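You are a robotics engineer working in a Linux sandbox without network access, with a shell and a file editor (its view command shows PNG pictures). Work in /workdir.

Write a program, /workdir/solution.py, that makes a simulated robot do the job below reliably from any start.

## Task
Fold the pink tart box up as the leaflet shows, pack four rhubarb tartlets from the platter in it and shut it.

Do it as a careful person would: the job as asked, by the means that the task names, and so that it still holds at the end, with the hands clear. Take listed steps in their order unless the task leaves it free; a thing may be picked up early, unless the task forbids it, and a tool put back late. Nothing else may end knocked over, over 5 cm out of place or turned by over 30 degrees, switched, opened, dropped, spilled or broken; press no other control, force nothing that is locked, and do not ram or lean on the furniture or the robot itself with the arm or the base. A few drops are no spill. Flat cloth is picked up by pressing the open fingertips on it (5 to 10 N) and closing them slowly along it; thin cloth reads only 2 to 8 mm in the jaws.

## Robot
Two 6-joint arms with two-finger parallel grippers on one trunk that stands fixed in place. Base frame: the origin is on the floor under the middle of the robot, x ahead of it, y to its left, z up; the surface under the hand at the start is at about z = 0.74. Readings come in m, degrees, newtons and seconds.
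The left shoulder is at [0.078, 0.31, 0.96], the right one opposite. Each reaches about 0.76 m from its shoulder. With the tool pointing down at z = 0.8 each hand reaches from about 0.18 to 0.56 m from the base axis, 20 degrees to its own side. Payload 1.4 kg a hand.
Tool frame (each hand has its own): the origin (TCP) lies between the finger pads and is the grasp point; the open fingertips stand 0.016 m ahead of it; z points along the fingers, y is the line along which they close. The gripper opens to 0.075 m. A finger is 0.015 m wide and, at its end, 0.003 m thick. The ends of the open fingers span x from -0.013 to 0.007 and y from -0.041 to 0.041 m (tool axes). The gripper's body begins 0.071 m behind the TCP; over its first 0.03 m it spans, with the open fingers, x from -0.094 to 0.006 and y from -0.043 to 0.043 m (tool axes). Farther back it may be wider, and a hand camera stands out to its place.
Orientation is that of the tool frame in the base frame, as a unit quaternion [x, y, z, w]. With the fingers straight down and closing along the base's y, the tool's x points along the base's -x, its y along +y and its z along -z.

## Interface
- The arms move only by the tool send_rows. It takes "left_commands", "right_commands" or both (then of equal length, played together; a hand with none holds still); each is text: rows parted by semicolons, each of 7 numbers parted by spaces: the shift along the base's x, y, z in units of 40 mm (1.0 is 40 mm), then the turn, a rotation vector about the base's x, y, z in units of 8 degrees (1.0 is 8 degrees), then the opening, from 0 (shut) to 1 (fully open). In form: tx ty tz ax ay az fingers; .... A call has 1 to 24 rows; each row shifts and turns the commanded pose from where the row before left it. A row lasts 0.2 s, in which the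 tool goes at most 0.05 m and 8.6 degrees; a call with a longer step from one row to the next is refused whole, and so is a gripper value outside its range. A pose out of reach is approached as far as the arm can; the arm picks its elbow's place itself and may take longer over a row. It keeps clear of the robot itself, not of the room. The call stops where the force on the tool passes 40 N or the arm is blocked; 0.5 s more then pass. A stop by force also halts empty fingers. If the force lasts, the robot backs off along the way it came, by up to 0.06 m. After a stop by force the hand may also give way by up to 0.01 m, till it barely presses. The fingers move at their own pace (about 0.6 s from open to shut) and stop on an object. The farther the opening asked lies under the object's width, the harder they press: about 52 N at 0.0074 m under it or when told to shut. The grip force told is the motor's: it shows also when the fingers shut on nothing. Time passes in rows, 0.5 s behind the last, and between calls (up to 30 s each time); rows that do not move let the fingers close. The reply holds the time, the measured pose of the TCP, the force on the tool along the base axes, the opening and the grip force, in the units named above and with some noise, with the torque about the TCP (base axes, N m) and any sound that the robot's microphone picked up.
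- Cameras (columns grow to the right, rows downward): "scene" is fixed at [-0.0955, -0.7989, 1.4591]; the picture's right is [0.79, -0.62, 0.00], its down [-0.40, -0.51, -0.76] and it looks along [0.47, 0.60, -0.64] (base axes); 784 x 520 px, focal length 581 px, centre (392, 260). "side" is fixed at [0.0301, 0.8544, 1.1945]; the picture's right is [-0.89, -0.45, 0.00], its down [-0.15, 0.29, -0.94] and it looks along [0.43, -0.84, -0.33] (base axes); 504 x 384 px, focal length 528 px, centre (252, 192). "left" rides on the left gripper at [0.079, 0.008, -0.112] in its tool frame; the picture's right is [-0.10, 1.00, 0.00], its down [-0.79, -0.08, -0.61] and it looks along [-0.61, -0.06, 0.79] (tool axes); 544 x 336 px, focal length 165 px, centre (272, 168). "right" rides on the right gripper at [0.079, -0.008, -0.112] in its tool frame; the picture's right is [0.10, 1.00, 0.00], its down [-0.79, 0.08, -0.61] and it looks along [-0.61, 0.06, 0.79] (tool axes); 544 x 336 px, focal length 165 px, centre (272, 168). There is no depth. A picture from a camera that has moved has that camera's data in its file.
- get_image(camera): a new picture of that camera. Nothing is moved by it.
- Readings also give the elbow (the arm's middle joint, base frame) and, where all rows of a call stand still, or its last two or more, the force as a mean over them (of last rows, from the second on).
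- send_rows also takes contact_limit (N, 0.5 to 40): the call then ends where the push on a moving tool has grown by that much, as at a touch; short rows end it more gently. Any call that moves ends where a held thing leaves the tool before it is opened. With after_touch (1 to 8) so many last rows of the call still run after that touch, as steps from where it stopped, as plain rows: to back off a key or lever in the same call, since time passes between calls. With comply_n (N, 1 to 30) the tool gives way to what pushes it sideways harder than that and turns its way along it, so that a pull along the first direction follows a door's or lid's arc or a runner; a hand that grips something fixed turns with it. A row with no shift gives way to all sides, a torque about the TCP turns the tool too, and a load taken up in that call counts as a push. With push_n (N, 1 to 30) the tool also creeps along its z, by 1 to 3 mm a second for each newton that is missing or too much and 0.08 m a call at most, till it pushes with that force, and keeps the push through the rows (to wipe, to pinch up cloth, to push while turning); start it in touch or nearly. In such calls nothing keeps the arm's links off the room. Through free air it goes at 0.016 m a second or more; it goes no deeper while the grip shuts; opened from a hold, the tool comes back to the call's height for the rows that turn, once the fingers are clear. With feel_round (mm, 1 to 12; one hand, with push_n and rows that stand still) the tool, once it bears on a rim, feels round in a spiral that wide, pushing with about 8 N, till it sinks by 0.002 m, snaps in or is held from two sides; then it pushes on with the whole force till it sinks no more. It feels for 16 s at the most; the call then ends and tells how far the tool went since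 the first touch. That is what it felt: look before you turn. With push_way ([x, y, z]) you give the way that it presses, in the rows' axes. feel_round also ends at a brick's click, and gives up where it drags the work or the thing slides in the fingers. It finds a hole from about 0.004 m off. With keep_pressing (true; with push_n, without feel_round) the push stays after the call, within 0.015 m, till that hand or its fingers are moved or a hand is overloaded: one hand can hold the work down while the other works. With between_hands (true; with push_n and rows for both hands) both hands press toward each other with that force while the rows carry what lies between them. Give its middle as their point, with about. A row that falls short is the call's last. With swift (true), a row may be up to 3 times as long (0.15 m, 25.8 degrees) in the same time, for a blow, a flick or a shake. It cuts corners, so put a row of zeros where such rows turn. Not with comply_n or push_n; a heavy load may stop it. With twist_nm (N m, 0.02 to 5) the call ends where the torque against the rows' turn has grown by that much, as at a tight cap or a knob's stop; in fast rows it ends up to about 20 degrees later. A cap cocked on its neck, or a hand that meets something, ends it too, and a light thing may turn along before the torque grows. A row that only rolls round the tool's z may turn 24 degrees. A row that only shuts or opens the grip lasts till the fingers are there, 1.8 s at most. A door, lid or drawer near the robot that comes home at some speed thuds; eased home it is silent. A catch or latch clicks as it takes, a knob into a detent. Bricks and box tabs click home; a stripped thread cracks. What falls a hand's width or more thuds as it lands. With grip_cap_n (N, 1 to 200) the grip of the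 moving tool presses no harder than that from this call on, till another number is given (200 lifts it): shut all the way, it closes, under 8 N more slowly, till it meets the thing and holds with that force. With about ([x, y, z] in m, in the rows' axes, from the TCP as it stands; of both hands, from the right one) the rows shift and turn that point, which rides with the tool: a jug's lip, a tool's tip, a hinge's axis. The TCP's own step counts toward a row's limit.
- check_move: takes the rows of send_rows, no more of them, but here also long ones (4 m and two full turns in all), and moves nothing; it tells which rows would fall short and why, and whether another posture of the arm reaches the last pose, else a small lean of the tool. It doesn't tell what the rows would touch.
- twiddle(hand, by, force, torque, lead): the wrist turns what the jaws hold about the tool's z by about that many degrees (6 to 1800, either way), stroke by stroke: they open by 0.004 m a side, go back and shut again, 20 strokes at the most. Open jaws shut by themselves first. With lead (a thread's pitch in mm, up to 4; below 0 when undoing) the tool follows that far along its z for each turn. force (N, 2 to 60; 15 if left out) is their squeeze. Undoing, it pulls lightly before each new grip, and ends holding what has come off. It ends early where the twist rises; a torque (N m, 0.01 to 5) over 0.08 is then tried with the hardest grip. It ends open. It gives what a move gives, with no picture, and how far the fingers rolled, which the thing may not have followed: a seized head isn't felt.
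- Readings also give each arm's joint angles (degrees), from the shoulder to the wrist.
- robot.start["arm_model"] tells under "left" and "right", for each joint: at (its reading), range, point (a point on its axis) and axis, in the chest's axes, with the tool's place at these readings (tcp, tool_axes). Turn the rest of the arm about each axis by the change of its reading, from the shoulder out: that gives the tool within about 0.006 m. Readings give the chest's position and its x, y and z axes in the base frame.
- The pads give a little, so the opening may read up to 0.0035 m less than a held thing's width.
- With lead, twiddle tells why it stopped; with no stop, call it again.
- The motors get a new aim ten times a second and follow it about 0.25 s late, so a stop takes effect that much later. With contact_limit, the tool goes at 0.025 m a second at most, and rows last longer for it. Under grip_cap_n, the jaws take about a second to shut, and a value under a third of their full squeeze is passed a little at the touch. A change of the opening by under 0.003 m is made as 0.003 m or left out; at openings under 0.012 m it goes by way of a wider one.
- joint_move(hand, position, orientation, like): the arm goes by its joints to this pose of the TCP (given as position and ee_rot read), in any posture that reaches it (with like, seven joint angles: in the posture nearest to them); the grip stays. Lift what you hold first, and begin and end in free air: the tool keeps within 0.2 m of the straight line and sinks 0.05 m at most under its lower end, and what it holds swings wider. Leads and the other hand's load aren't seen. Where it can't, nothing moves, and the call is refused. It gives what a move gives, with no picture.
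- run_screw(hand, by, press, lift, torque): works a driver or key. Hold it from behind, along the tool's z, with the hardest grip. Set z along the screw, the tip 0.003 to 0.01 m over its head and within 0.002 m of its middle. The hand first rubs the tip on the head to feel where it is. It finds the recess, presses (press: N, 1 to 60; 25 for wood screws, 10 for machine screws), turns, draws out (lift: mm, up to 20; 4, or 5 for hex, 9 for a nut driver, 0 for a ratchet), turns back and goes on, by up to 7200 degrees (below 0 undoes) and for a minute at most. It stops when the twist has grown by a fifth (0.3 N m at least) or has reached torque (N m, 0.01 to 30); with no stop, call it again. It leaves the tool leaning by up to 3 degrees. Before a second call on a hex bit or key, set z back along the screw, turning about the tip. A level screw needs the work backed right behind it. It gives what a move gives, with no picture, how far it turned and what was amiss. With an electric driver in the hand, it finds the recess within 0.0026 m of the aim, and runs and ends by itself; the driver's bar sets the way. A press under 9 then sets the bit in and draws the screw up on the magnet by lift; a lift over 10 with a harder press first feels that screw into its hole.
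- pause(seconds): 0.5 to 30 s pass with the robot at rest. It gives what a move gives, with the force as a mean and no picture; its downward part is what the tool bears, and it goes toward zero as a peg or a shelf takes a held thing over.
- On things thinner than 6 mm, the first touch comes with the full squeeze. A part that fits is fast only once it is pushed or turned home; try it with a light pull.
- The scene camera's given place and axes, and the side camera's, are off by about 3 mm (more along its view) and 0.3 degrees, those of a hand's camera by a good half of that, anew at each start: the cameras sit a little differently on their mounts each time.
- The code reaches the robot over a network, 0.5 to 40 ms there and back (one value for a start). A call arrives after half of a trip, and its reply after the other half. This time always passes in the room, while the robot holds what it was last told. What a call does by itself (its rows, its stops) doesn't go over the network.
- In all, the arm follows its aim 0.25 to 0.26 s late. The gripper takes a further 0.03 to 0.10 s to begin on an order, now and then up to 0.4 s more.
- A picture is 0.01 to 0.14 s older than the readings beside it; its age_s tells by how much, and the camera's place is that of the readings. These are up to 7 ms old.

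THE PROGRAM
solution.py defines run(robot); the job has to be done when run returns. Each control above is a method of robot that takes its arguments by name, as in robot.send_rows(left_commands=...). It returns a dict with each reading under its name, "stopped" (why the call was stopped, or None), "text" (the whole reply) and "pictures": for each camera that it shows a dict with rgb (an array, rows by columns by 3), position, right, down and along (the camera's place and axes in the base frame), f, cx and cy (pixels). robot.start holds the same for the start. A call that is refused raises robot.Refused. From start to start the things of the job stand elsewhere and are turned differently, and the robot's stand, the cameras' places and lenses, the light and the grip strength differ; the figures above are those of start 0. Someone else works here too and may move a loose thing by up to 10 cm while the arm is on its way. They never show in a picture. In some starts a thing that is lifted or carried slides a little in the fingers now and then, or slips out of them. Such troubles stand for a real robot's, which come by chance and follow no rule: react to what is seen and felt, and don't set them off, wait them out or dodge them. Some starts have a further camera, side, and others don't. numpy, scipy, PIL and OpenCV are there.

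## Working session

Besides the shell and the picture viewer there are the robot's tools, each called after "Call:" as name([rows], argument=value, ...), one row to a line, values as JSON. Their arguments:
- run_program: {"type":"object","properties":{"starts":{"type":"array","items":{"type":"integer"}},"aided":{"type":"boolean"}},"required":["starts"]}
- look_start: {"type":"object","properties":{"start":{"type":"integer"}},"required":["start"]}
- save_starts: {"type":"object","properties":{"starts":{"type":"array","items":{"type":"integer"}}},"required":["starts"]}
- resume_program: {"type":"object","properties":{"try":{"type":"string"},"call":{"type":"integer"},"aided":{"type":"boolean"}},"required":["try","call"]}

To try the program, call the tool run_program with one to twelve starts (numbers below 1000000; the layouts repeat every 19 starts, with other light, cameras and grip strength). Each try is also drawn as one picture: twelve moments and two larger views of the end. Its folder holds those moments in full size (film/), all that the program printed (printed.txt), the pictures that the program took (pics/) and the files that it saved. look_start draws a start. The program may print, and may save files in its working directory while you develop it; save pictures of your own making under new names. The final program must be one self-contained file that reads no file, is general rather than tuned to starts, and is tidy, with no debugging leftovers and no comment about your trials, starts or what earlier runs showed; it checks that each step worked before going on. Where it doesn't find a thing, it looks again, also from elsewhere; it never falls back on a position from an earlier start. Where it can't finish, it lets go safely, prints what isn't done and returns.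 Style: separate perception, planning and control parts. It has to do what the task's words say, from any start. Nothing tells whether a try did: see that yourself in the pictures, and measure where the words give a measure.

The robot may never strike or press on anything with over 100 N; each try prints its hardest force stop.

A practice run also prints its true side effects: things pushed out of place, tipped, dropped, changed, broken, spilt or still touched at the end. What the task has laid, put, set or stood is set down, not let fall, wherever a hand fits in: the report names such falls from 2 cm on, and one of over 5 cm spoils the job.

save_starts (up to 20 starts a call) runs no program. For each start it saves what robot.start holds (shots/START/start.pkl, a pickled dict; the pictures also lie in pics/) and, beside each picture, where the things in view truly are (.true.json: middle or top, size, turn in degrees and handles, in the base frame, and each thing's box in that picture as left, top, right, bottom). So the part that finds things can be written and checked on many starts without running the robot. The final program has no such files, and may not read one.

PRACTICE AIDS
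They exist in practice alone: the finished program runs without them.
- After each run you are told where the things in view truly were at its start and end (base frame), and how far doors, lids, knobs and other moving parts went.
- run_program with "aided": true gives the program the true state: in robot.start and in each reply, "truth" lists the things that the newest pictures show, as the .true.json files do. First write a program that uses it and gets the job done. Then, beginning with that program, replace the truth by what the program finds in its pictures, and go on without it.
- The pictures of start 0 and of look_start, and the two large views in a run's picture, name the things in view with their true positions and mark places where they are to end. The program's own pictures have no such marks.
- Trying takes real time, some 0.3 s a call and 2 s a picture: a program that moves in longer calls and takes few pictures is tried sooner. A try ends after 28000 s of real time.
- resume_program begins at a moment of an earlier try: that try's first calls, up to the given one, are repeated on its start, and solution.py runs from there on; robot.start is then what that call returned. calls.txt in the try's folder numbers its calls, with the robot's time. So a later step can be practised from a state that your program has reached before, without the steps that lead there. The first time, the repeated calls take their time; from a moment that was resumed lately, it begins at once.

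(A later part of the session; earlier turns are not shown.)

Call:
run_program(starts=[206,60,67,212,215,216,218,219,41,58,47,56], aided=true)

```text
start 206: the program ran to its end; ended at 1108 s after 603 calls; force stops 0; side effects: none; picture: runs/102_start206/film.png
truly, at the start (base frame, m): pink tart box middle [0.365, -0.046, 0.741], turned -169.0 degrees; rhubarb tartlet middle [0.386, 0.232, 0.76], turned -79.0 degrees; pink tart box inside top [0.365, -0.047, 0.743], turned -169.0 degrees; rhubarb tartlet middle [0.37, 0.319, 0.76], turned -42.0 degrees; rhubarb tartlet middle [0.294, 0.215, 0.76], turned -5.0 degrees; rhubarb tartlet middle [0.278, 0.302, 0.76], turned 32.0 degrees; pink tart box right front ear middle [0.233, 0.049, 0.741], turned to -0.0 degrees (shut 90.0, open 0.0); platter middle [0.332, 0.267, 0.744], turned 101.0 degrees; pink tart box front wall middle [0.343, 0.069, 0.741], turned to -0.0 degrees (shut 90.0, open 0.0); pink tart box wall top middle [0.338, 0.097, 0.741], turned to -0.0 degrees (shut 90.0, open 0.0); pink tart box inner wall middle [0.333, 0.124, 0.741], turned to 0.0 degrees (shut 90.0, open 0.0); pink tart box right side middle [0.255, -0.066, 0.741], turned to 0.0 degrees (shut 90.0, open 0.0); pink tart box left front ear middle [0.453, 0.09, 0.741], turned to -0.0 degrees (shut 90.0, open 0.0); pink tart box left side middle [0.474, -0.025, 0.741], turned to 0.0 degrees (shut 90.0, open 0.0); pink tart box right back ear middle [0.276, -0.18, 0.741], turned to 0.0 degrees (shut 90.0, open 0.0); pink tart box back wall middle [0.386, -0.161, 0.741], turned to -0.0 degrees (shut 90.0, open 0.0)
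truly, at the end (base frame, m): pink tart box middle [0.386, -0.106, 0.741], turned -168.0 degrees; pink tart box inside top [0.387, -0.108, 0.743], turned -168.0 degrees; platter middle [0.332, 0.267, 0.744], turned 101.0 degrees; pink tart box back wall middle [0.406, -0.197, 0.767], turned to 87.5 degrees (shut 90.0, open 0.0); pink tart box right lid wing middle [0.307, -0.127, 0.772], turned to 89.7 degrees (shut 90.0, open 0.0); pink tart box right side middle [0.303, -0.124, 0.767], turned to 91.5 degrees (shut 90.0, open 0.0); pink tart box lid middle [0.388, -0.113, 0.791], turned to 92.5 degrees (shut 90.0, open 0.0); pink tart box left side middle [0.471, -0.087, 0.767], turned to 89.2 degrees (shut 90.0, open 0.0); pink tart box wall top middle [0.367, -0.02, 0.792], turned to 79.8 degrees (shut 90.0, open 0.0); pink tart box lid flap middle [0.369, -0.028, 0.771], turned to 87.2 degrees (shut 90.0, open 0.0); pink tart box inner wall middle [0.368, -0.023, 0.768], turned to 99.2 degrees (shut 90.0, open 0.0); gift crate middle [0.545, 0.67, 0.76], turned -90.0 degrees
truly, parts that move: pink tart box right front ear turns from 90 (shut) to 0 (open) degrees: -0 at the start, -0.3 to 158.7 on the way, 89.6 at the end; pink tart box front wall turns from 90 (shut) to 0 (open) degrees: -0 at the start, -1.3 to 90.7 on the way, 89.5 at the end; pink tart box wall top turns from 90 (shut) to 0 (open) degrees: -0 at the start, -0 to 81.4 on the way, 79.8 at the end; pink tart box inner wall turns from 90 (shut) to 0 (open) degrees: 0 at the start, -0.2 to 136.3 on the way, 99.2 at the end; pink tart box right side turns from 90 (shut) to 0 (open) degrees: 0 at the start, 0 to 134.2 on the way, 91.5 at the end; pink tart box left front ear turns from 90 (shut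) to 0 (open) degrees: -0 at the start, -0.3 to 129.6 on the way, 89.6 at the end; pink tart box left side turns from 90 (shut) to 0 (open) degrees: 0 at the start, 0 to 133.3 on the way, 89.2 at the end; pink tart box right back ear turns from 90 (shut) to 0 (open) degrees: 0 at the start, -0.2 to 158.2 on the way, 90 at the end
folding the far panel: the push was stopped
folding the far panel: the jaws are empty
DONE shut

start 60: the program ran to its end; ended at 1143 s after 651 calls; force stops 1, the hardest at 40 N; side effects: none; picture: runs/102_start60/film.png
truly, at the start (base frame, m): pink tart box middle [0.438, -0.09, 0.741], turned 162.0 degrees; rhubarb tartlet middle [0.54, 0.21, 0.76], turned 65.0 degrees; pink tart box inside top [0.438, -0.092, 0.743], turned 162.0 degrees; rhubarb tartlet middle [0.668, 0.212, 0.76], turned -46.0 degrees; rhubarb tartlet middle [0.6, 0.147, 0.76], turned 28.0 degrees; rhubarb tartlet middle [0.608, 0.275, 0.76], turned -9.0 degrees; pink tart box right side middle [0.332, -0.056, 0.741], turned to -0.0 degrees (shut 90.0, open 0.0); pink tart box right back ear middle [0.297, -0.167, 0.741], turned to 0.0 degrees (shut 90.0, open 0.0); pink tart box back wall middle [0.403, -0.201, 0.741], turned to -0.0 degrees (shut 90.0, open 0.0); pink tart box right front ear middle [0.368, 0.056, 0.741], turned to -0.0 degrees (shut 90.0, open 0.0); pink tart box front wall middle [0.474, 0.021, 0.741], turned to -0.0 degrees (shut 90.0, open 0.0); pink tart box inner wall middle [0.491, 0.075, 0.741], turned to -0.0 degrees (shut 90.0, open 0.0); pink tart box right lid wing middle [0.271, -0.28, 0.741], turned to 0.0 degrees (shut 90.0, open 0.0); pink tart box wall top middle [0.483, 0.048, 0.741], turned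 to -0.0 degrees (shut 90.0, open 0.0); pink tart box left side middle [0.545, -0.124, 0.741], turned to -0.0 degrees (shut 90.0, open 0.0); pink tart box lid middle [0.369, -0.308, 0.741], turned to -0.0 degrees (shut 90.0, open 0.0)
truly, at the end (base frame, m): pink tart box middle [0.395, -0.162, 0.741], turned -169.0 degrees; pink tart box inside top [0.396, -0.164, 0.743], turned -169.0 degrees; pink tart box right back ear middle [0.355, -0.26, 0.767], turned to 89.5 degrees (shut 90.0, open 0.0); pink tart box back wall middle [0.413, -0.253, 0.767], turned to 87.6 degrees (shut 90.0, open 0.0); pink tart box right lid wing middle [0.316, -0.182, 0.769], turned to 92.0 degrees (shut 90.0, open 0.0); pink tart box right side middle [0.31, -0.179, 0.767], turned to 89.6 degrees (shut 90.0, open 0.0); pink tart box lid middle [0.397, -0.169, 0.788], turned to 94.5 degrees (shut 90.0, open 0.0); pink tart box wall top middle [0.378, -0.075, 0.792], turned to 88.0 degrees (shut 90.0, open 0.0); pink tart box left side middle [0.48, -0.145, 0.767], turned to 89.6 degrees (shut 90.0, open 0.0); pink tart box lid flap middle [0.38, -0.084, 0.764], turned to 85.2 degrees (shut 90.0, open 0.0); pink tart box inner wall middle [0.379, -0.079, 0.767], turned to 91.2 degrees (shut 90.0, open 0.0); pink tart box front wall middle [0.377, -0.072, 0.767], turned to 89.4 degrees (shut 90.0, open 0.0); platter middle [0.604, 0.211, 0.744], turned 134.0 degrees
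truly, parts that move: pink tart box right side turns from 90 (shut) to 0 (open) degrees: -0 at the start, -0 to 134.7 on the way, 89.6 at the end; pink tart box right back ear turns from 90 (shut) to 0 (open) degrees: 0 at the start, -0.6 to 158.6 on the way, 89.5 at the end; pink tart box back wall turns from 90 (shut) to 0 (open) degrees: -0 at the start, -1.3 to 90.5 on the way, 87.6 at the end; pink tart box right front ear turns from 90 (shut) to 0 (open) degrees: -0 at the start, -0.6 to 157.7 on the way, 89.6 at the end; pink tart box front wall turns from 90 (shut) to 0 (open) degrees: -0 at the start, -1.9 to 90.7 on the way, 89.4 at the end; pink tart box inner wall turns from 90 (shut) to 0 (open) degrees: -0 at the start, -0.2 to 138.1 on the way, 91.2 at the end; pink tart box right lid wing turns from 90 (shut) to 0 (open) degrees: 0 at the start, 0 to 159.9 on the way, 92 at the end; pink tart box wall top turns from 90 (shut) to 0 (open) degrees: -0 at the start, -0 to 89.1 on the way, 88 at the end
packing tartlet 2: the tartlet is not in the jaws
packing tartlet 2: a finger has landed on a tartlet
packing tartlet 2: a finger has landed on a tartlet
packing tartlet 2: a finger has landed on a tartlet
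DONE shut

start 67: the program ran to its end; ended at 1035 s after 573 calls; force stops 0; side effects: none; picture: runs/102_start67/film.png
truly, at the start (base frame, m): pink tart box middle [0.483, -0.306, 0.741], turned 156.0 degrees; rhubarb tartlet middle [0.597, 0.004, 0.76], turned -177.0 degrees; pink tart box inside top [0.482, -0.307, 0.743], turned 156.0 degrees; rhubarb tartlet middle [0.65, 0.082, 0.76], turned -103.0 degrees; rhubarb tartlet middle [0.577, 0.132, 0.76], turned -140.0 degrees; rhubarb tartlet middle [0.524, 0.054, 0.76], turned 146.0 degrees; pink tart box right front ear middle [0.428, -0.153, 0.741], turned to -0.0 degrees (shut 90.0, open 0.0); pink tart box right side middle [0.381, -0.26, 0.741], turned to 0.0 degrees (shut 90.0, open 0.0); pink tart box right back ear middle [0.334, -0.367, 0.741], turned to 0.0 degrees (shut 90.0, open 0.0); pink tart box front wall middle [0.53, -0.199, 0.741], turned to -0.0 degrees (shut 90.0, open 0.0); pink tart box wall top middle [0.542, -0.173, 0.741], turned to -0.0 degrees (shut 90.0, open 0.0); platter middle [0.587, 0.068, 0.744], turned -34.0 degrees; pink tart box inner wall middle [0.553, -0.147, 0.741], turned to 0.0 degrees (shut 90.0, open 0.0); pink tart box back wall middle [0.436, -0.412, 0.741], turned to -0.0 degrees (shut 90.0, open 0.0); pink tart box right lid wing middle [0.296, -0.476, 0.741], turned to 0.0 degrees (shut 90.0, open 0.0); pink tart box left front ear middle [0.632, -0.243, 0.741], turned to -0.0 degrees (shut 90.0, open 0.0)
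truly, at the end (base frame, m): pink tart box middle [0.364, -0.168, 0.741], turned -170.0 degrees; pink tart box inside top [0.364, -0.17, 0.743], turned -170.0 degrees; pink tart box right back ear middle [0.322, -0.266, 0.767], turned to 89.4 degrees (shut 90.0, open 0.0); pink tart box back wall middle [0.381, -0.26, 0.767], turned to 87.6 degrees (shut 90.0, open 0.0); pink tart box right lid wing middle [0.284, -0.188, 0.769], turned to 91.4 degrees (shut 90.0, open 0.0); pink tart box right side middle [0.278, -0.184, 0.767], turned to 89.6 degrees (shut 90.0, open 0.0); pink tart box lid middle [0.365, -0.175, 0.788], turned to 94.5 degrees (shut 90.0, open 0.0); pink tart box left side middle [0.449, -0.153, 0.767], turned to 89.6 degrees (shut 90.0, open 0.0); pink tart box wall top middle [0.348, -0.081, 0.792], turned to 88.0 degrees (shut 90.0, open 0.0); pink tart box lid flap middle [0.349, -0.09, 0.764], turned to 85.2 degrees (shut 90.0, open 0.0); pink tart box inner wall middle [0.348, -0.085, 0.767], turned to 91.2 degrees (shut 90.0, open 0.0); pink tart box front wall middle [0.347, -0.078, 0.767], turned to 89.4 degrees (shut 90.0, open 0.0); gift crate middle [0.645, 0.47, 0.76], turned -90.0 degrees
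truly, parts that move: pink tart box right front ear turns from 90 (shut) to 0 (open) degrees: -0 at the start, -0.3 to 159.2 on the way, 89.6 at the end; pink tart box right side turns from 90 (shut) to 0 (open) degrees: 0 at the start, 0 to 134 on the way, 89.6 at the end; pink tart box right back ear turns from 90 (shut) to 0 (open) degrees: 0 at the start, -1.1 to 158.1 on the way, 89.4 at the end; pink tart box front wall turns from 90 (shut) to 0 (open) degrees: -0 at the start, -0.6 to 90.7 on the way, 89.4 at the end; pink tart box wall top turns from 90 (shut) to 0 (open) degrees: -0 at the start, -0.2 to 88.8 on the way, 88 at the end; pink tart box inner wall turns from 90 (shut) to 0 (open) degrees: 0 at the start, -0.1 to 137 on the way, 91.2 at the end; pink tart box back wall turns from 90 (shut) to 0 (open) degrees: -0 at the start, -2.5 to 90.5 on the way, 87.6 at the end; pink tart box right lid wing turns from 90 (shut) to 0 (open) degrees: 0 at the start, 0 to 159 on the way, 91.4 at the end
folding the far wing panel: the jaws are empty
DONE shut

start 212: the program ran to its end; ended at 1179 s after 638 calls; force stops 0; side effects: tartlet on the floor; tartlet broken; tartlet was dropped, not set down; picture: runs/102_start212/film.png
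truly, at the start (base frame, m): pink tart box middle [0.438, -0.09, 0.741], turned 162.0 degrees; rhubarb tartlet middle [0.54, 0.21, 0.76], turned 65.0 degrees; pink tart box inside top [0.438, -0.092, 0.743], turned 162.0 degrees; rhubarb tartlet middle [0.668, 0.212, 0.76], turned -46.0 degrees; rhubarb tartlet middle [0.6, 0.147, 0.76], turned 28.0 degrees; rhubarb tartlet middle [0.608, 0.275, 0.76], turned -9.0 degrees; pink tart box right side middle [0.332, -0.056, 0.741], turned to -0.0 degrees (shut 90.0, open 0.0); pink tart box right back ear middle [0.297, -0.167, 0.741], turned to 0.0 degrees (shut 90.0, open 0.0); pink tart box back wall middle [0.403, -0.201, 0.741], turned to -0.0 degrees (shut 90.0, open 0.0); pink tart box right front ear middle [0.368, 0.056, 0.741], turned to -0.0 degrees (shut 90.0, open 0.0); pink tart box right lid wing middle [0.271, -0.28, 0.741], turned to 0.0 degrees (shut 90.0, open 0.0); pink tart box front wall middle [0.474, 0.021, 0.741], turned to -0.0 degrees (shut 90.0, open 0.0); pink tart box lid middle [0.369, -0.308, 0.741], turned to -0.0 degrees (shut 90.0, open 0.0); pink tart box wall top middle [0.483, 0.048, 0.741], turned to -0.0 degrees (shut 90.0, open 0.0); pink tart box left side middle [0.545, -0.124, 0.741], turned to -0.0 degrees (shut 90.0, open 0.0); pink tart box left back ear middle [0.509, -0.235, 0.741], turned to 0.0 degrees (shut 90.0, open 0.0)
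truly, at the end (base frame, m): pink tart box middle [0.395, -0.165, 0.741], turned -168.0 degrees; rhubarb tartlet middle [0.438, -0.197, 0.755], turned -45.0 degrees; pink tart box inside top [0.395, -0.167, 0.743], turned -168.0 degrees; rhubarb tartlet middle [0.366, -0.209, 0.755], turned -25.0 degrees; rhubarb tartlet middle [0.42, -0.126, 0.755], turned 28.0 degrees; pink tart box right lid wing middle [0.355, -0.37, 0.841], turned to 93.3 degrees (shut 90.0, open 0.0); pink tart box lid flap middle [0.449, -0.428, 0.895], turned to 60.8 degrees (shut 90.0, open 0.0); pink tart box lid middle [0.436, -0.362, 0.823], turned to -0.5 degrees (shut 90.0, open 0.0); pink tart box right back ear middle [0.355, -0.263, 0.767], turned to 91.2 degrees (shut 90.0, open 0.0); pink tart box left lid wing middle [0.513, -0.337, 0.841], turned to 93.9 degrees (shut 90.0, open 0.0); pink tart box back wall middle [0.418, -0.274, 0.757], turned to 36.9 degrees (shut 90.0, open 0.0); pink tart box right side middle [0.31, -0.182, 0.767], turned to 89.5 degrees (shut 90.0, open 0.0); pink tart box left back ear middle [0.47, -0.239, 0.767], turned to 91.6 degrees (shut 90.0, open 0.0); pink tart box wall top middle [0.377, -0.078, 0.792], turned to 88.1 degrees (shut 90.0, open 0.0); pink tart box left side middle [0.48, -0.147, 0.767], turned to 89.1 degrees (shut 90.0, open 0.0); pink tart box inner wall middle [0.378, -0.082, 0.767], turned to 91.1 degrees (shut 90.0, open 0.0)
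truly, parts that move: pink tart box right side turns from 90 (shut) to 0 (open) degrees: -0 at the start, -0 to 131.9 on the way, 89.5 at the end; pink tart box right back ear turns from 90 (shut) to 0 (open) degrees: 0 at the start, -0.2 to 158.6 on the way, 91.2 at the end; pink tart box back wall turns from 90 (shut) to 0 (open) degrees: -0 at the start, -1.9 to 90.5 on the way, 36.9 at the end; pink tart box right front ear turns from 90 (shut) to 0 (open) degrees: -0 at the start, -0.5 to 157.7 on the way, 89.6 at the end; pink tart box right lid wing turns from 90 (shut) to 0 (open) degrees: 0 at the start, 0 to 161.6 on the way, 93.3 at the end; pink tart box front wall turns from 90 (shut) to 0 (open) degrees: -0 at the start, -1.6 to 90.7 on the way, 89.4 at the end; pink tart box lid turns from 90 (shut) to 0 (open) degrees: -0 at the start, -0.8 to 13.8 on the way, -0.5 at the end; pink tart box wall top turns from 90 (shut) to 0 (open) degrees: -0 at the start, -0 to 88.3 on the way, 88.1 at the end
packing tartlet 4: the tartlet is not in the jaws
UNFINISHED packing tartlet 4

start 215: the program ran to its end; ended at 1383 s after 786 calls; force stops 2, the hardest at 40 N; side effects: none; picture: runs/102_start215/film.png
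truly, at the start (base frame, m): pink tart box middle [0.452, -0.155, 0.741], turned -160.0 degrees; rhubarb tartlet middle [0.546, 0.123, 0.76], turned 154.0 degrees; pink tart box inside top [0.452, -0.156, 0.743], turned -160.0 degrees; rhubarb tartlet middle [0.545, 0.252, 0.76], turned 43.0 degrees; rhubarb tartlet middle [0.481, 0.191, 0.76], turned 80.0 degrees; rhubarb tartlet middle [0.61, 0.183, 0.76], turned 117.0 degrees; pink tart box right front ear middle [0.306, -0.084, 0.741], turned to -0.0 degrees (shut 90.0, open 0.0); pink tart box right side middle [0.347, -0.194, 0.741], turned to 0.0 degrees (shut 90.0, open 0.0); pink tart box front wall middle [0.411, -0.045, 0.741], turned to -0.0 degrees (shut 90.0, open 0.0); pink tart box wall top middle [0.401, -0.019, 0.741], turned to -0.0 degrees (shut 90.0, open 0.0); pink tart box inner wall middle [0.391, 0.007, 0.741], turned to 0.0 degrees (shut 90.0, open 0.0); pink tart box right back ear middle [0.388, -0.303, 0.741], turned to 0.0 degrees (shut 90.0, open 0.0); platter middle [0.546, 0.187, 0.744], turned -137.0 degrees; pink tart box left front ear middle [0.515, -0.006, 0.741], turned to -0.0 degrees (shut 90.0, open 0.0); pink tart box back wall middle [0.493, -0.264, 0.741], turned to -0.0 degrees (shut 90.0, open 0.0); pink tart box left side middle [0.556, -0.116, 0.741], turned to 0.0 degrees (shut 90.0, open 0.0)
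truly, at the end (base frame, m): pink tart box middle [0.385, -0.14, 0.741], turned -164.0 degrees; pink tart box inside top [0.385, -0.142, 0.743], turned -164.0 degrees; pink tart box right back ear middle [0.353, -0.242, 0.767], turned to 89.6 degrees (shut 90.0, open 0.0); pink tart box back wall middle [0.411, -0.229, 0.767], turned to 87.6 degrees (shut 90.0, open 0.0); pink tart box right lid wing middle [0.308, -0.168, 0.769], turned to 91.1 degrees (shut 90.0, open 0.0); pink tart box right side middle [0.301, -0.165, 0.767], turned to 89.6 degrees (shut 90.0, open 0.0); pink tart box lid middle [0.387, -0.147, 0.788], turned to 94.5 degrees (shut 90.0, open 0.0); pink tart box wall top middle [0.36, -0.055, 0.792], turned to 86.1 degrees (shut 90.0, open 0.0); pink tart box left side middle [0.468, -0.116, 0.767], turned to 89.6 degrees (shut 90.0, open 0.0); pink tart box lid flap middle [0.362, -0.063, 0.764], turned to 85.2 degrees (shut 90.0, open 0.0); pink tart box inner wall middle [0.361, -0.059, 0.767], turned to 93.0 degrees (shut 90.0, open 0.0); platter middle [0.549, 0.19, 0.744], turned -135.0 degrees; pink tart box front wall middle [0.359, -0.052, 0.767], turned to 89.4 degrees (shut 90.0, open 0.0); gift crate middle [0.595, 0.57, 0.76], turned -90.0 degrees
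truly, parts that move: pink tart box right front ear turns from 90 (shut) to 0 (open) degrees: -0 at the start, -0.4 to 158.9 on the way, 89.6 at the end; pink tart box right side turns from 90 (shut) to 0 (open) degrees: 0 at the start, 0 to 134.5 on the way, 89.6 at the end; pink tart box front wall turns from 90 (shut) to 0 (open) degrees: -0 at the start, -1 to 90.7 on the way, 89.4 at the end; pink tart box wall top turns from 90 (shut) to 0 (open) degrees: -0 at the start, -1.2 to 87.7 on the way, 86.1 at the end; pink tart box inner wall turns from 90 (shut) to 0 (open) degrees: 0 at the start, -0.1 to 138.3 on the way, 93 at the end; pink tart box right back ear turns from 90 (shut) to 0 (open) degrees: 0 at the start, -0.4 to 158 on the way, 89.6 at the end; pink tart box left front ear turns from 90 (shut) to 0 (open) degrees: -0 at the start, -0.1 to 157.9 on the way, 89.6 at the end; pink tart box back wall turns from 90 (shut) to 0 (open) degrees: -0 at the start, -1.8 to 90.5 on the way, 87.6 at the end
folding the near panel: the jaws are empty
folding the near panel: the jaws are empty
folding the near panel: the jaws are empty
folding the near panel: the squeeze was stopped
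folding the near panel: the jaws are empty
folding the far panel: the jaws are empty
folding the far panel: the jaws are empty
folding the far panel: the jaws are empty
folding the far panel: the jaws are empty
folding the far panel: the jaws are empty
folding the far wing panel: the jaws are empty
DONE shut

start 216: the program ran to its end; ended at 1116 s after 604 calls; force stops 0; side effects: none; picture: runs/102_start216/film.png
truly, at the start (base frame, m): pink tart box middle [0.492, -0.125, 0.741], turned -160.0 degrees; rhubarb tartlet middle [0.46, 0.275, 0.76], turned -1.0 degrees; pink tart box inside top [0.492, -0.127, 0.743], turned -160.0 degrees; rhubarb tartlet middle [0.529, 0.22, 0.76], turned -38.0 degrees; rhubarb tartlet middle [0.471, 0.147, 0.76], turned 36.0 degrees; rhubarb tartlet middle [0.402, 0.201, 0.76], turned 73.0 degrees; pink tart box right front ear middle [0.347, -0.053, 0.741], turned to -0.0 degrees (shut 90.0, open 0.0); pink tart box right side middle [0.387, -0.163, 0.741], turned to 0.0 degrees (shut 90.0, open 0.0); pink tart box wall top middle [0.442, 0.011, 0.741], turned to -0.0 degrees (shut 90.0, open 0.0); pink tart box inner wall middle [0.433, 0.038, 0.741], turned to -0.0 degrees (shut 90.0, open 0.0); pink tart box front wall middle [0.452, -0.015, 0.741], turned to -0.0 degrees (shut 90.0, open 0.0); platter middle [0.466, 0.211, 0.744], turned 142.0 degrees; pink tart box right back ear middle [0.427, -0.272, 0.741], turned to 0.0 degrees (shut 90.0, open 0.0); pink tart box left front ear middle [0.557, 0.023, 0.741], turned to -0.0 degrees (shut 90.0, open 0.0); pink tart box back wall middle [0.532, -0.235, 0.741], turned to -0.0 degrees (shut 90.0, open 0.0); pink tart box left side middle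 [0.597, -0.087, 0.741], turned to 0.0 degrees (shut 90.0, open 0.0)
truly, at the end (base frame, m): pink tart box middle [0.368, -0.173, 0.741], turned -164.0 degrees; pink tart box inside top [0.368, -0.174, 0.743], turned -164.0 degrees; pink tart box right back ear middle [0.335, -0.273, 0.767], turned to 89.8 degrees (shut 90.0, open 0.0); pink tart box back wall middle [0.393, -0.262, 0.767], turned to 87.7 degrees (shut 90.0, open 0.0); pink tart box right lid wing middle [0.29, -0.199, 0.769], turned to 90.3 degrees (shut 90.0, open 0.0); pink tart box right side middle [0.284, -0.196, 0.767], turned to 89.6 degrees (shut 90.0, open 0.0); pink tart box lid middle [0.37, -0.179, 0.788], turned to 94.5 degrees (shut 90.0, open 0.0); platter middle [0.466, 0.211, 0.744], turned 142.0 degrees; pink tart box left side middle [0.451, -0.149, 0.767], turned to 89.6 degrees (shut 90.0, open 0.0); pink tart box wall top middle [0.344, -0.087, 0.792], turned to 86.5 degrees (shut 90.0, open 0.0); pink tart box lid flap middle [0.346, -0.095, 0.764], turned to 85.3 degrees (shut 90.0, open 0.0); pink tart box inner wall middle [0.345, -0.091, 0.767], turned to 92.7 degrees (shut 90.0, open 0.0); pink tart box front wall middle [0.343, -0.084, 0.767], turned to 89.4 degrees (shut 90.0, open 0.0)
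truly, parts that move: pink tart box right front ear turns from 90 (shut) to 0 (open) degrees: -0 at the start, -0.5 to 158.8 on the way, 89.6 at the end; pink tart box right side turns from 90 (shut) to 0 (open) degrees: 0 at the start, 0 to 133 on the way, 89.6 at the end; pink tart box wall top turns from 90 (shut) to 0 (open) degrees: -0 at the start, -2.5 to 86.7 on the way, 86.5 at the end; pink tart box inner wall turns from 90 (shut) to 0 (open) degrees: -0 at the start, -0 to 139 on the way, 92.7 at the end; pink tart box front wall turns from 90 (shut) to 0 (open) degrees: -0 at the start, -1.5 to 90.7 on the way, 89.4 at the end; pink tart box right back ear turns from 90 (shut) to 0 (open) degrees: 0 at the start, 0 to 158.8 on the way, 89.8 at the end; pink tart box left front ear turns from 90 (shut) to 0 (open) degrees: -0 at the start, -0.3 to 157.9 on the way, 89.6 at the end; pink tart box back wall turns from 90 (shut) to 0 (open) degrees: -0 at the start, -1.9 to 90.5 on the way, 87.7 at the end
folding the near panel: the jaws are empty
folding the inner panel: the jaws are empty
DONE shut

start 218: the program ran to its end; ended at 1064 s after 598 calls; force stops 1, the hardest at 40 N; side effects: none; picture: runs/102_start218/film.png
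truly, at the start (base frame, m): pink tart box middle [0.39, -0.201, 0.741], turned 143.0 degrees; rhubarb tartlet middle [0.347, 0.259, 0.76], turned 65.0 degrees; pink tart box inside top [0.389, -0.202, 0.743], turned 143.0 degrees; rhubarb tartlet middle [0.31, 0.179, 0.76], turned 102.0 degrees; rhubarb tartlet middle [0.396, 0.139, 0.76], turned 176.0 degrees; rhubarb tartlet middle [0.432, 0.219, 0.76], turned 139.0 degrees; pink tart box right side middle [0.3, -0.134, 0.741], turned to 0.0 degrees (shut 90.0, open 0.0); pink tart box right front ear middle [0.37, -0.04, 0.741], turned to -0.0 degrees (shut 90.0, open 0.0); platter middle [0.371, 0.199, 0.744], turned -115.0 degrees; pink tart box right back ear middle [0.231, -0.228, 0.741], turned to 0.0 degrees (shut 90.0, open 0.0); pink tart box front wall middle [0.459, -0.107, 0.741], turned to -0.0 degrees (shut 90.0, open 0.0); pink tart box wall top middle [0.476, -0.084, 0.741], turned to -0.0 degrees (shut 90.0, open 0.0); pink tart box inner wall middle [0.493, -0.062, 0.741], turned to 0.0 degrees (shut 90.0, open 0.0); pink tart box back wall middle [0.32, -0.295, 0.741], turned to -0.0 degrees (shut 90.0, open 0.0); pink tart box right lid wing middle [0.17, -0.326, 0.741], turned to 0.0 degrees (shut 90.0, open 0.0); pink tart box left side middle [0.479, -0.267, 0.741], turned to 0.0 degrees (shut 90.0, open 0.0)
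truly, at the end (base frame, m): pink tart box middle [0.351, -0.18, 0.741], turned -176.0 degrees; pink tart box inside top [0.351, -0.182, 0.743], turned -176.0 degrees; pink tart box right back ear middle [0.299, -0.273, 0.767], turned to 89.7 degrees (shut 90.0, open 0.0); pink tart box back wall middle [0.358, -0.272, 0.767], turned to 87.6 degrees (shut 90.0, open 0.0); pink tart box lid middle [0.352, -0.187, 0.788], turned to 94.5 degrees (shut 90.0, open 0.0); pink tart box right lid wing middle [0.27, -0.191, 0.769], turned to 91.4 degrees (shut 90.0, open 0.0); pink tart box right side middle [0.265, -0.187, 0.767], turned to 89.6 degrees (shut 90.0, open 0.0); platter middle [0.371, 0.199, 0.744], turned -115.0 degrees; pink tart box left side middle [0.438, -0.173, 0.767], turned to 89.6 degrees (shut 90.0, open 0.0); gift crate middle [0.495, 0.57, 0.76], turned -90.0 degrees; pink tart box wall top middle [0.344, -0.092, 0.792], turned to 87.1 degrees (shut 90.0, open 0.0); pink tart box lid flap middle [0.345, -0.1, 0.764], turned to 85.2 degrees (shut 90.0, open 0.0); pink tart box inner wall middle [0.345, -0.096, 0.767], turned to 92.1 degrees (shut 90.0, open 0.0); pink tart box front wall middle [0.344, -0.088, 0.767], turned to 89.4 degrees (shut 90.0, open 0.0)
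truly, parts that move: pink tart box right side turns from 90 (shut) to 0 (open) degrees: 0 at the start, 0 to 131.3 on the way, 89.6 at the end; pink tart box right front ear turns from 90 (shut) to 0 (open) degrees: -0 at the start, -0.3 to 158.7 on the way, 89.6 at the end; pink tart box right back ear turns from 90 (shut) to 0 (open) degrees: 0 at the start, -1.7 to 157.8 on the way, 89.7 at the end; pink tart box front wall turns from 90 (shut) to 0 (open) degrees: -0 at the start, -1.5 to 91.1 on the way, 89.4 at the end; pink tart box wall top turns from 90 (shut) to 0 (open) degrees: -0 at the start, -0.1 to 87.7 on the way, 87.1 at the end; pink tart box inner wall turns from 90 (shut) to 0 (open) degrees: 0 at the start, -0.1 to 139 on the way, 92.1 at the end; pink tart box back wall turns from 90 (shut) to 0 (open) degrees: -0 at the start, -1.8 to 90.5 on the way, 87.6 at the end; pink tart box right lid wing turns from 90 (shut) to 0 (open) degrees: 0 at the start, 0 to 159.2 on the way, 91.4 at the end
folding the far panel: the squeeze was stopped
folding the near front ear: the jaws are empty
packing tartlet 2: the tartlet is not where it was
DONE shut

start 219: the program ran to its end; ended at 1101 s after 605 calls; force stops 0; side effects: none; picture: runs/102_start219/film.png
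truly, at the start (base frame, m): pink tart box middle [0.483, -0.306, 0.741], turned 156.0 degrees; rhubarb tartlet middle [0.597, 0.004, 0.76], turned -177.0 degrees; pink tart box inside top [0.482, -0.307, 0.743], turned 156.0 degrees; rhubarb tartlet middle [0.65, 0.082, 0.76], turned -103.0 degrees; rhubarb tartlet middle [0.577, 0.132, 0.76], turned -140.0 degrees; rhubarb tartlet middle [0.524, 0.054, 0.76], turned 146.0 degrees; pink tart box right side middle [0.381, -0.26, 0.741], turned to 0.0 degrees (shut 90.0, open 0.0); pink tart box right front ear middle [0.428, -0.153, 0.741], turned to -0.0 degrees (shut 90.0, open 0.0); pink tart box right back ear middle [0.334, -0.367, 0.741], turned to 0.0 degrees (shut 90.0, open 0.0); pink tart box front wall middle [0.53, -0.199, 0.741], turned to -0.0 degrees (shut 90.0, open 0.0); pink tart box wall top middle [0.542, -0.173, 0.741], turned to -0.0 degrees (shut 90.0, open 0.0); platter middle [0.587, 0.068, 0.744], turned -34.0 degrees; pink tart box inner wall middle [0.553, -0.147, 0.741], turned to 0.0 degrees (shut 90.0, open 0.0); pink tart box back wall middle [0.436, -0.412, 0.741], turned to -0.0 degrees (shut 90.0, open 0.0); pink tart box right lid wing middle [0.296, -0.476, 0.741], turned to 0.0 degrees (shut 90.0, open 0.0); pink tart box left front ear middle [0.632, -0.243, 0.741], turned to -0.0 degrees (shut 90.0, open 0.0)
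truly, at the end (base frame, m): pink tart box middle [0.378, -0.152, 0.741], turned -175.0 degrees; pink tart box inside top [0.378, -0.154, 0.743], turned -175.0 degrees; pink tart box right back ear middle [0.328, -0.246, 0.767], turned to 89.5 degrees (shut 90.0, open 0.0); pink tart box back wall middle [0.387, -0.245, 0.767], turned to 87.6 degrees (shut 90.0, open 0.0); pink tart box right lid wing middle [0.298, -0.165, 0.769], turned to 92.5 degrees (shut 90.0, open 0.0); pink tart box right side middle [0.292, -0.161, 0.767], turned to 89.6 degrees (shut 90.0, open 0.0); pink tart box lid middle [0.379, -0.159, 0.788], turned to 94.5 degrees (shut 90.0, open 0.0); pink tart box left side middle [0.464, -0.144, 0.767], turned to 89.6 degrees (shut 90.0, open 0.0); pink tart box wall top middle [0.37, -0.064, 0.792], turned to 88.9 degrees (shut 90.0, open 0.0); pink tart box lid flap middle [0.37, -0.073, 0.764], turned to 85.2 degrees (shut 90.0, open 0.0); pink tart box inner wall middle [0.37, -0.068, 0.767], turned to 90.3 degrees (shut 90.0, open 0.0); pink tart box front wall middle [0.369, -0.061, 0.767], turned to 89.4 degrees (shut 90.0, open 0.0); gift crate middle [0.645, 0.47, 0.76], turned -90.0 degrees
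truly, parts that move: pink tart box right side turns from 90 (shut) to 0 (open) degrees: 0 at the start, 0 to 134.4 on the way, 89.6 at the end; pink tart box right front ear turns from 90 (shut) to 0 (open) degrees: -0 at the start, -1.1 to 157.5 on the way, 89.6 at the end; pink tart box right back ear turns from 90 (shut) to 0 (open) degrees: 0 at the start, -0.2 to 158.5 on the way, 89.5 at the end; pink tart box front wall turns from 90 (shut) to 0 (open) degrees: -0 at the start, -0.7 to 90.6 on the way, 89.4 at the end; pink tart box wall top turns from 90 (shut) to 0 (open) degrees: -0 at the start, -1.4 to 89.6 on the way, 88.9 at the end; pink tart box inner wall turns from 90 (shut) to 0 (open) degrees: 0 at the start, -0.3 to 135.1 on the way, 90.3 at the end; pink tart box back wall turns from 90 (shut) to 0 (open) degrees: -0 at the start, -1.8 to 90.5 on the way, 87.6 at the end; pink tart box right lid wing turns from 90 (shut) to 0 (open) degrees: 0 at the start, 0 to 161.4 on the way, 92.5 at the end
folding the far wing panel: the jaws are empty
DONE shut

start 41: the program ran to its end; ended at 1014 s after 551 calls; force stops 0; side effects: none; picture: runs/102_start41/film.png
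truly, at the start (base frame, m): pink tart box middle [0.438, -0.09, 0.741], turned 162.0 degrees; rhubarb tartlet middle [0.54, 0.21, 0.76], turned 65.0 degrees; pink tart box inside top [0.438, -0.092, 0.743], turned 162.0 degrees; rhubarb tartlet middle [0.668, 0.212, 0.76], turned -46.0 degrees; rhubarb tartlet middle [0.6, 0.147, 0.76], turned 28.0 degrees; rhubarb tartlet middle [0.608, 0.275, 0.76], turned -9.0 degrees; pink tart box right side middle [0.332, -0.056, 0.741], turned to -0.0 degrees (shut 90.0, open 0.0); pink tart box right back ear middle [0.297, -0.167, 0.741], turned to 0.0 degrees (shut 90.0, open 0.0); pink tart box right front ear middle [0.368, 0.056, 0.741], turned to -0.0 degrees (shut 90.0, open 0.0); pink tart box back wall middle [0.403, -0.201, 0.741], turned to -0.0 degrees (shut 90.0, open 0.0); pink tart box front wall middle [0.474, 0.021, 0.741], turned to -0.0 degrees (shut 90.0, open 0.0); pink tart box wall top middle [0.483, 0.048, 0.741], turned to -0.0 degrees (shut 90.0, open 0.0); pink tart box right lid wing middle [0.271, -0.28, 0.741], turned to 0.0 degrees (shut 90.0, open 0.0); pink tart box inner wall middle [0.491, 0.075, 0.741], turned to -0.0 degrees (shut 90.0, open 0.0); pink tart box lid middle [0.369, -0.308, 0.741], turned to -0.0 degrees (shut 90.0, open 0.0); platter middle [0.604, 0.211, 0.744], turned 134.0 degrees
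truly, at the end (base frame, m): pink tart box middle [0.385, -0.127, 0.741], turned -161.0 degrees; pink tart box inside top [0.385, -0.129, 0.743], turned -161.0 degrees; pink tart box right back ear middle [0.359, -0.23, 0.767], turned to 89.5 degrees (shut 90.0, open 0.0); pink tart box back wall middle [0.415, -0.215, 0.767], turned to 87.6 degrees (shut 90.0, open 0.0); pink tart box right lid wing middle [0.309, -0.158, 0.769], turned to 91.7 degrees (shut 90.0, open 0.0); pink tart box right side middle [0.303, -0.156, 0.767], turned to 89.6 degrees (shut 90.0, open 0.0); pink tart box lid middle [0.387, -0.134, 0.789], turned to 94.3 degrees (shut 90.0, open 0.0); pink tart box wall top middle [0.356, -0.044, 0.792], turned to 87.8 degrees (shut 90.0, open 0.0); pink tart box left side middle [0.467, -0.099, 0.767], turned to 89.6 degrees (shut 90.0, open 0.0); pink tart box lid flap middle [0.358, -0.052, 0.765], turned to 85.4 degrees (shut 90.0, open 0.0); pink tart box inner wall middle [0.357, -0.047, 0.767], turned to 91.4 degrees (shut 90.0, open 0.0); pink tart box front wall middle [0.355, -0.041, 0.767], turned to 89.4 degrees (shut 90.0, open 0.0); platter middle [0.604, 0.211, 0.744], turned 134.0 degrees
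truly, parts that move: pink tart box right side turns from 90 (shut) to 0 (open) degrees: -0 at the start, -0 to 134.6 on the way, 89.6 at the end; pink tart box right back ear turns from 90 (shut) to 0 (open) degrees: 0 at the start, -0.5 to 159.1 on the way, 89.5 at the end; pink tart box right front ear turns from 90 (shut) to 0 (open) degrees: -0 at the start, -0.5 to 159.2 on the way, 89.6 at the end; pink tart box back wall turns from 90 (shut) to 0 (open) degrees: -0 at the start, -1.8 to 90.6 on the way, 87.6 at the end; pink tart box front wall turns from 90 (shut) to 0 (open) degrees: -0 at the start, -2.1 to 90.7 on the way, 89.4 at the end; pink tart box wall top turns from 90 (shut) to 0 (open) degrees: -0 at the start, -0 to 88.5 on the way, 87.8 at the end; pink tart box right lid wing turns from 90 (shut) to 0 (open) degrees: 0 at the start, 0 to 159.8 on the way, 91.7 at the end; pink tart box inner wall turns from 90 (shut) to 0 (open) degrees: -0 at the start, -0.2 to 138.5 on the way, 91.4 at the end
DONE shut

start 58: the program ran to its end; ended at 1185 s after 652 calls; force stops 4, the hardest at 40 N; side effects: none; picture: runs/102_start58/film.png
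truly, at the start (base frame, m): pink tart box middle [0.315, -0.185, 0.741], turned -179.0 degrees; rhubarb tartlet middle [0.262, 0.155, 0.76], turned 71.0 degrees; pink tart box inside top [0.315, -0.186, 0.743], turned -179.0 degrees; rhubarb tartlet middle [0.323, 0.227, 0.76], turned -3.0 degrees; rhubarb tartlet middle [0.39, 0.171, 0.76], turned -40.0 degrees; rhubarb tartlet middle [0.329, 0.099, 0.76], turned 34.0 degrees; pink tart box front wall middle [0.313, -0.068, 0.741], turned to -0.0 degrees (shut 90.0, open 0.0); pink tart box wall top middle [0.312, -0.04, 0.741], turned to -0.0 degrees (shut 90.0, open 0.0); pink tart box inner wall middle [0.311, -0.012, 0.741], turned to 0.0 degrees (shut 90.0, open 0.0); pink tart box right side middle [0.204, -0.187, 0.741], turned to 0.0 degrees (shut 90.0, open 0.0); pink tart box right front ear middle [0.201, -0.07, 0.741], turned to -0.0 degrees (shut 90.0, open 0.0); platter middle [0.326, 0.163, 0.744], turned 140.0 degrees; pink tart box left side middle [0.427, -0.182, 0.741], turned to 0.0 degrees (shut 90.0, open 0.0); pink tart box left front ear middle [0.424, -0.065, 0.741], turned to -0.0 degrees (shut 90.0, open 0.0); pink tart box back wall middle [0.318, -0.301, 0.741], turned to -0.0 degrees (shut 90.0, open 0.0); pink tart box right back ear middle [0.207, -0.304, 0.741], turned to 0.0 degrees (shut 90.0, open 0.0)
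truly, at the end (base frame, m): pink tart box middle [0.326, -0.201, 0.741], turned -168.0 degrees; pink tart box inside top [0.326, -0.203, 0.743], turned -168.0 degrees; pink tart box right back ear middle [0.287, -0.3, 0.767], turned to 89.7 degrees (shut 90.0, open 0.0); pink tart box back wall middle [0.345, -0.292, 0.767], turned to 87.6 degrees (shut 90.0, open 0.0); pink tart box lid middle [0.327, -0.208, 0.788], turned to 94.5 degrees (shut 90.0, open 0.0); pink tart box right lid wing middle [0.247, -0.223, 0.769], turned to 91.2 degrees (shut 90.0, open 0.0); pink tart box right side middle [0.241, -0.219, 0.767], turned to 89.6 degrees (shut 90.0, open 0.0); pink tart box left side middle [0.411, -0.183, 0.767], turned to 89.6 degrees (shut 90.0, open 0.0); platter middle [0.326, 0.163, 0.744], turned 140.0 degrees; pink tart box wall top middle [0.307, -0.115, 0.792], turned to 87.8 degrees (shut 90.0, open 0.0); pink tart box lid flap middle [0.309, -0.123, 0.764], turned to 85.2 degrees (shut 90.0, open 0.0); gift crate middle [0.495, 0.57, 0.76], turned -90.0 degrees; pink tart box inner wall middle [0.308, -0.118, 0.767], turned to 91.3 degrees (shut 90.0, open 0.0); pink tart box front wall middle [0.307, -0.111, 0.767], turned to 89.4 degrees (shut 90.0, open 0.0)
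truly, parts that move: pink tart box front wall turns from 90 (shut) to 0 (open) degrees: -0 at the start, -1.6 to 90.7 on the way, 89.4 at the end; pink tart box wall top turns from 90 (shut) to 0 (open) degrees: -0 at the start, -0.1 to 88 on the way, 87.8 at the end; pink tart box inner wall turns from 90 (shut) to 0 (open) degrees: 0 at the start, 0 to 139.6 on the way, 91.3 at the end; pink tart box right side turns from 90 (shut) to 0 (open) degrees: 0 at the start, 0 to 134.1 on the way, 89.6 at the end; pink tart box right front ear turns from 90 (shut) to 0 (open) degrees: -0 at the start, -0.3 to 159.3 on the way, 89.6 at the end; pink tart box left side turns from 90 (shut) to 0 (open) degrees: 0 at the start, 0 to 135 on the way, 89.6 at the end; pink tart box left front ear turns from 90 (shut) to 0 (open) degrees: -0 at the start, -2.6 to 157.6 on the way, 89.6 at the end; pink tart box back wall turns from 90 (shut) to 0 (open) degrees: -0 at the start, -1.8 to 90.5 on the way, 87.6 at the end
folding the far panel: the jaws are empty
folding the far panel: the squeeze was stopped
folding the far panel: the jaws are empty
packing tartlet 4: the tartlet is not where it was
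DONE shut

start 47: the program ran to its end; ended at 1023 s after 538 calls; force stops 1, the hardest at 40 N; side effects: tartlet broken; picture: runs/102_start47/film.png
truly, at the start (base frame, m): pink tart box middle [0.39, -0.201, 0.741], turned 143.0 degrees; rhubarb tartlet middle [0.347, 0.259, 0.76], turned 65.0 degrees; pink tart box inside top [0.389, -0.202, 0.743], turned 143.0 degrees; rhubarb tartlet middle [0.31, 0.179, 0.76], turned 102.0 degrees; rhubarb tartlet middle [0.396, 0.139, 0.76], turned 176.0 degrees; rhubarb tartlet middle [0.432, 0.219, 0.76], turned 139.0 degrees; platter middle [0.371, 0.199, 0.744], turned -115.0 degrees; pink tart box right side middle [0.3, -0.134, 0.741], turned to 0.0 degrees (shut 90.0, open 0.0); pink tart box right front ear middle [0.37, -0.04, 0.741], turned to -0.0 degrees (shut 90.0, open 0.0); pink tart box right back ear middle [0.231, -0.228, 0.741], turned to 0.0 degrees (shut 90.0, open 0.0); pink tart box front wall middle [0.459, -0.107, 0.741], turned to -0.0 degrees (shut 90.0, open 0.0); pink tart box wall top middle [0.476, -0.084, 0.741], turned to -0.0 degrees (shut 90.0, open 0.0); pink tart box inner wall middle [0.493, -0.062, 0.741], turned to 0.0 degrees (shut 90.0, open 0.0); pink tart box back wall middle [0.32, -0.295, 0.741], turned to -0.0 degrees (shut 90.0, open 0.0); pink tart box right lid wing middle [0.17, -0.326, 0.741], turned to 0.0 degrees (shut 90.0, open 0.0); pink tart box left side middle [0.479, -0.267, 0.741], turned to 0.0 degrees (shut 90.0, open 0.0)
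truly, at the end (base frame, m): pink tart box middle [0.342, -0.182, 0.741], turned -172.0 degrees; pink tart box inside top [0.342, -0.183, 0.743], turned -172.0 degrees; pink tart box right back ear middle [0.296, -0.277, 0.767], turned to 89.7 degrees (shut 90.0, open 0.0); pink tart box back wall middle [0.355, -0.273, 0.767], turned to 87.7 degrees (shut 90.0, open 0.0); pink tart box right lid wing middle [0.263, -0.197, 0.769], turned to 93.3 degrees (shut 90.0, open 0.0); pink tart box lid middle [0.343, -0.189, 0.788], turned to 94.5 degrees (shut 90.0, open 0.0); pink tart box right side middle [0.256, -0.194, 0.767], turned to 89.6 degrees (shut 90.0, open 0.0); platter middle [0.371, 0.199, 0.744], turned -115.0 degrees; pink tart box left side middle [0.428, -0.169, 0.767], turned to 89.6 degrees (shut 90.0, open 0.0); gift crate middle [0.495, 0.57, 0.76], turned -90.0 degrees; pink tart box wall top middle [0.33, -0.094, 0.792], turned to 88.9 degrees (shut 90.0, open 0.0); pink tart box lid flap middle [0.331, -0.102, 0.764], turned to 85.2 degrees (shut 90.0, open 0.0); pink tart box inner wall middle [0.33, -0.098, 0.767], turned to 90.3 degrees (shut 90.0, open 0.0); pink tart box front wall middle [0.329, -0.091, 0.767], turned to 89.4 degrees (shut 90.0, open 0.0)
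truly, parts that move: pink tart box right side turns from 90 (shut) to 0 (open) degrees: 0 at the start, 0 to 132.4 on the way, 89.6 at the end; pink tart box right front ear turns from 90 (shut) to 0 (open) degrees: -0 at the start, -1.4 to 158.1 on the way, 89.6 at the end; pink tart box right back ear turns from 90 (shut) to 0 (open) degrees: 0 at the start, -1.3 to 158 on the way, 89.7 at the end; pink tart box front wall turns from 90 (shut) to 0 (open) degrees: -0 at the start, -1.6 to 90.8 on the way, 89.4 at the end; pink tart box wall top turns from 90 (shut) to 0 (open) degrees: -0 at the start, -0.1 to 89.6 on the way, 88.9 at the end; pink tart box inner wall turns from 90 (shut) to 0 (open) degrees: 0 at the start, 0 to 134.5 on the way, 90.3 at the end; pink tart box back wall turns from 90 (shut) to 0 (open) degrees: -0 at the start, -1.8 to 90.5 on the way, 87.7 at the end; pink tart box right lid wing turns from 90 (shut) to 0 (open) degrees: 0 at the start, 0 to 162.1 on the way, 93.3 at the end
DONE shut

start 56: the program ran to its end; ended at 1149 s after 614 calls; force stops 1, the hardest at 49 N; side effects: none; picture: runs/102_start56/film.png
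truly, at the start (base frame, m): pink tart box middle [0.425, -0.121, 0.741], turned 173.0 degrees; rhubarb tartlet middle [0.453, 0.21, 0.76], turned 46.0 degrees; pink tart box inside top [0.425, -0.123, 0.743], turned 173.0 degrees; rhubarb tartlet middle [0.376, 0.252, 0.76], turned 83.0 degrees; rhubarb tartlet middle [0.421, 0.334, 0.76], turned 9.0 degrees; rhubarb tartlet middle [0.498, 0.293, 0.76], turned -28.0 degrees; pink tart box right front ear middle [0.329, 0.009, 0.741], turned to -0.0 degrees (shut 90.0, open 0.0); pink tart box right side middle [0.314, -0.108, 0.741], turned to 0.0 degrees (shut 90.0, open 0.0); platter middle [0.437, 0.272, 0.744], turned 152.0 degrees; pink tart box front wall middle [0.439, -0.005, 0.741], turned to -0.0 degrees (shut 90.0, open 0.0); pink tart box wall top middle [0.443, 0.023, 0.741], turned to -0.0 degrees (shut 90.0, open 0.0); pink tart box inner wall middle [0.446, 0.05, 0.741], turned to 0.0 degrees (shut 90.0, open 0.0); pink tart box right back ear middle [0.3, -0.223, 0.741], turned to 0.0 degrees (shut 90.0, open 0.0); pink tart box back wall middle [0.411, -0.237, 0.741], turned to -0.0 degrees (shut 90.0, open 0.0); pink tart box left front ear middle [0.55, -0.018, 0.741], turned to -0.0 degrees (shut 90.0, open 0.0); pink tart box left side middle [0.536, -0.135, 0.741], turned to 0.0 degrees (shut 90.0, open 0.0)
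truly, at the end (base frame, m): pink tart box middle [0.384, -0.11, 0.741], turned -170.0 degrees; pink tart box inside top [0.384, -0.112, 0.743], turned -170.0 degrees; pink tart box right back ear middle [0.343, -0.208, 0.766], turned to 89.5 degrees (shut 90.0, open 0.0); platter middle [0.437, 0.272, 0.744], turned 152.0 degrees; pink tart box back wall middle [0.401, -0.202, 0.767], turned to 87.6 degrees (shut 90.0, open 0.0); pink tart box right lid wing middle [0.305, -0.129, 0.769], turned to 92.0 degrees (shut 90.0, open 0.0); pink tart box right side middle [0.3, -0.126, 0.767], turned to 91.5 degrees (shut 90.0, open 0.0); pink tart box lid middle [0.385, -0.117, 0.788], turned to 94.5 degrees (shut 90.0, open 0.0); pink tart box left side middle [0.469, -0.095, 0.767], turned to 89.6 degrees (shut 90.0, open 0.0); pink tart box wall top middle [0.368, -0.023, 0.792], turned to 87.3 degrees (shut 90.0, open 0.0); gift crate middle [0.545, 0.67, 0.76], turned -90.0 degrees; pink tart box lid flap middle [0.37, -0.032, 0.764], turned to 85.2 degrees (shut 90.0, open 0.0); pink tart box inner wall middle [0.369, -0.027, 0.767], turned to 91.9 degrees (shut 90.0, open 0.0)
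truly, parts that move: pink tart box right front ear turns from 90 (shut) to 0 (open) degrees: -0 at the start, -0.7 to 158.9 on the way, 89.6 at the end; pink tart box right side turns from 90 (shut) to 0 (open) degrees: 0 at the start, 0 to 133.1 on the way, 91.5 at the end; pink tart box front wall turns from 90 (shut) to 0 (open) degrees: -0 at the start, -2 to 90.7 on the way, 89.4 at the end; pink tart box wall top turns from 90 (shut) to 0 (open) degrees: -0 at the start, -0.9 to 88.2 on the way, 87.3 at the end; pink tart box inner wall turns from 90 (shut) to 0 (open) degrees: 0 at the start, 0 to 136.1 on the way, 91.9 at the end; pink tart box right back ear turns from 90 (shut) to 0 (open) degrees: 0 at the start, -0.7 to 157.9 on the way, 89.5 at the end; pink tart box back wall turns from 90 (shut) to 0 (open) degrees: -0 at the start, -1.8 to 90.5 on the way, 87.6 at the end; pink tart box left front ear turns from 90 (shut) to 0 (open) degrees: -0 at the start, -0 to 157.5 on the way, 89.6 at the end
folding the near wing panel: the squeeze was stopped
folding the far wing panel: the jaws are empty
folding the flap panel: the jaws are empty
folding the flap panel: the jaws are empty
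DONE shut
```

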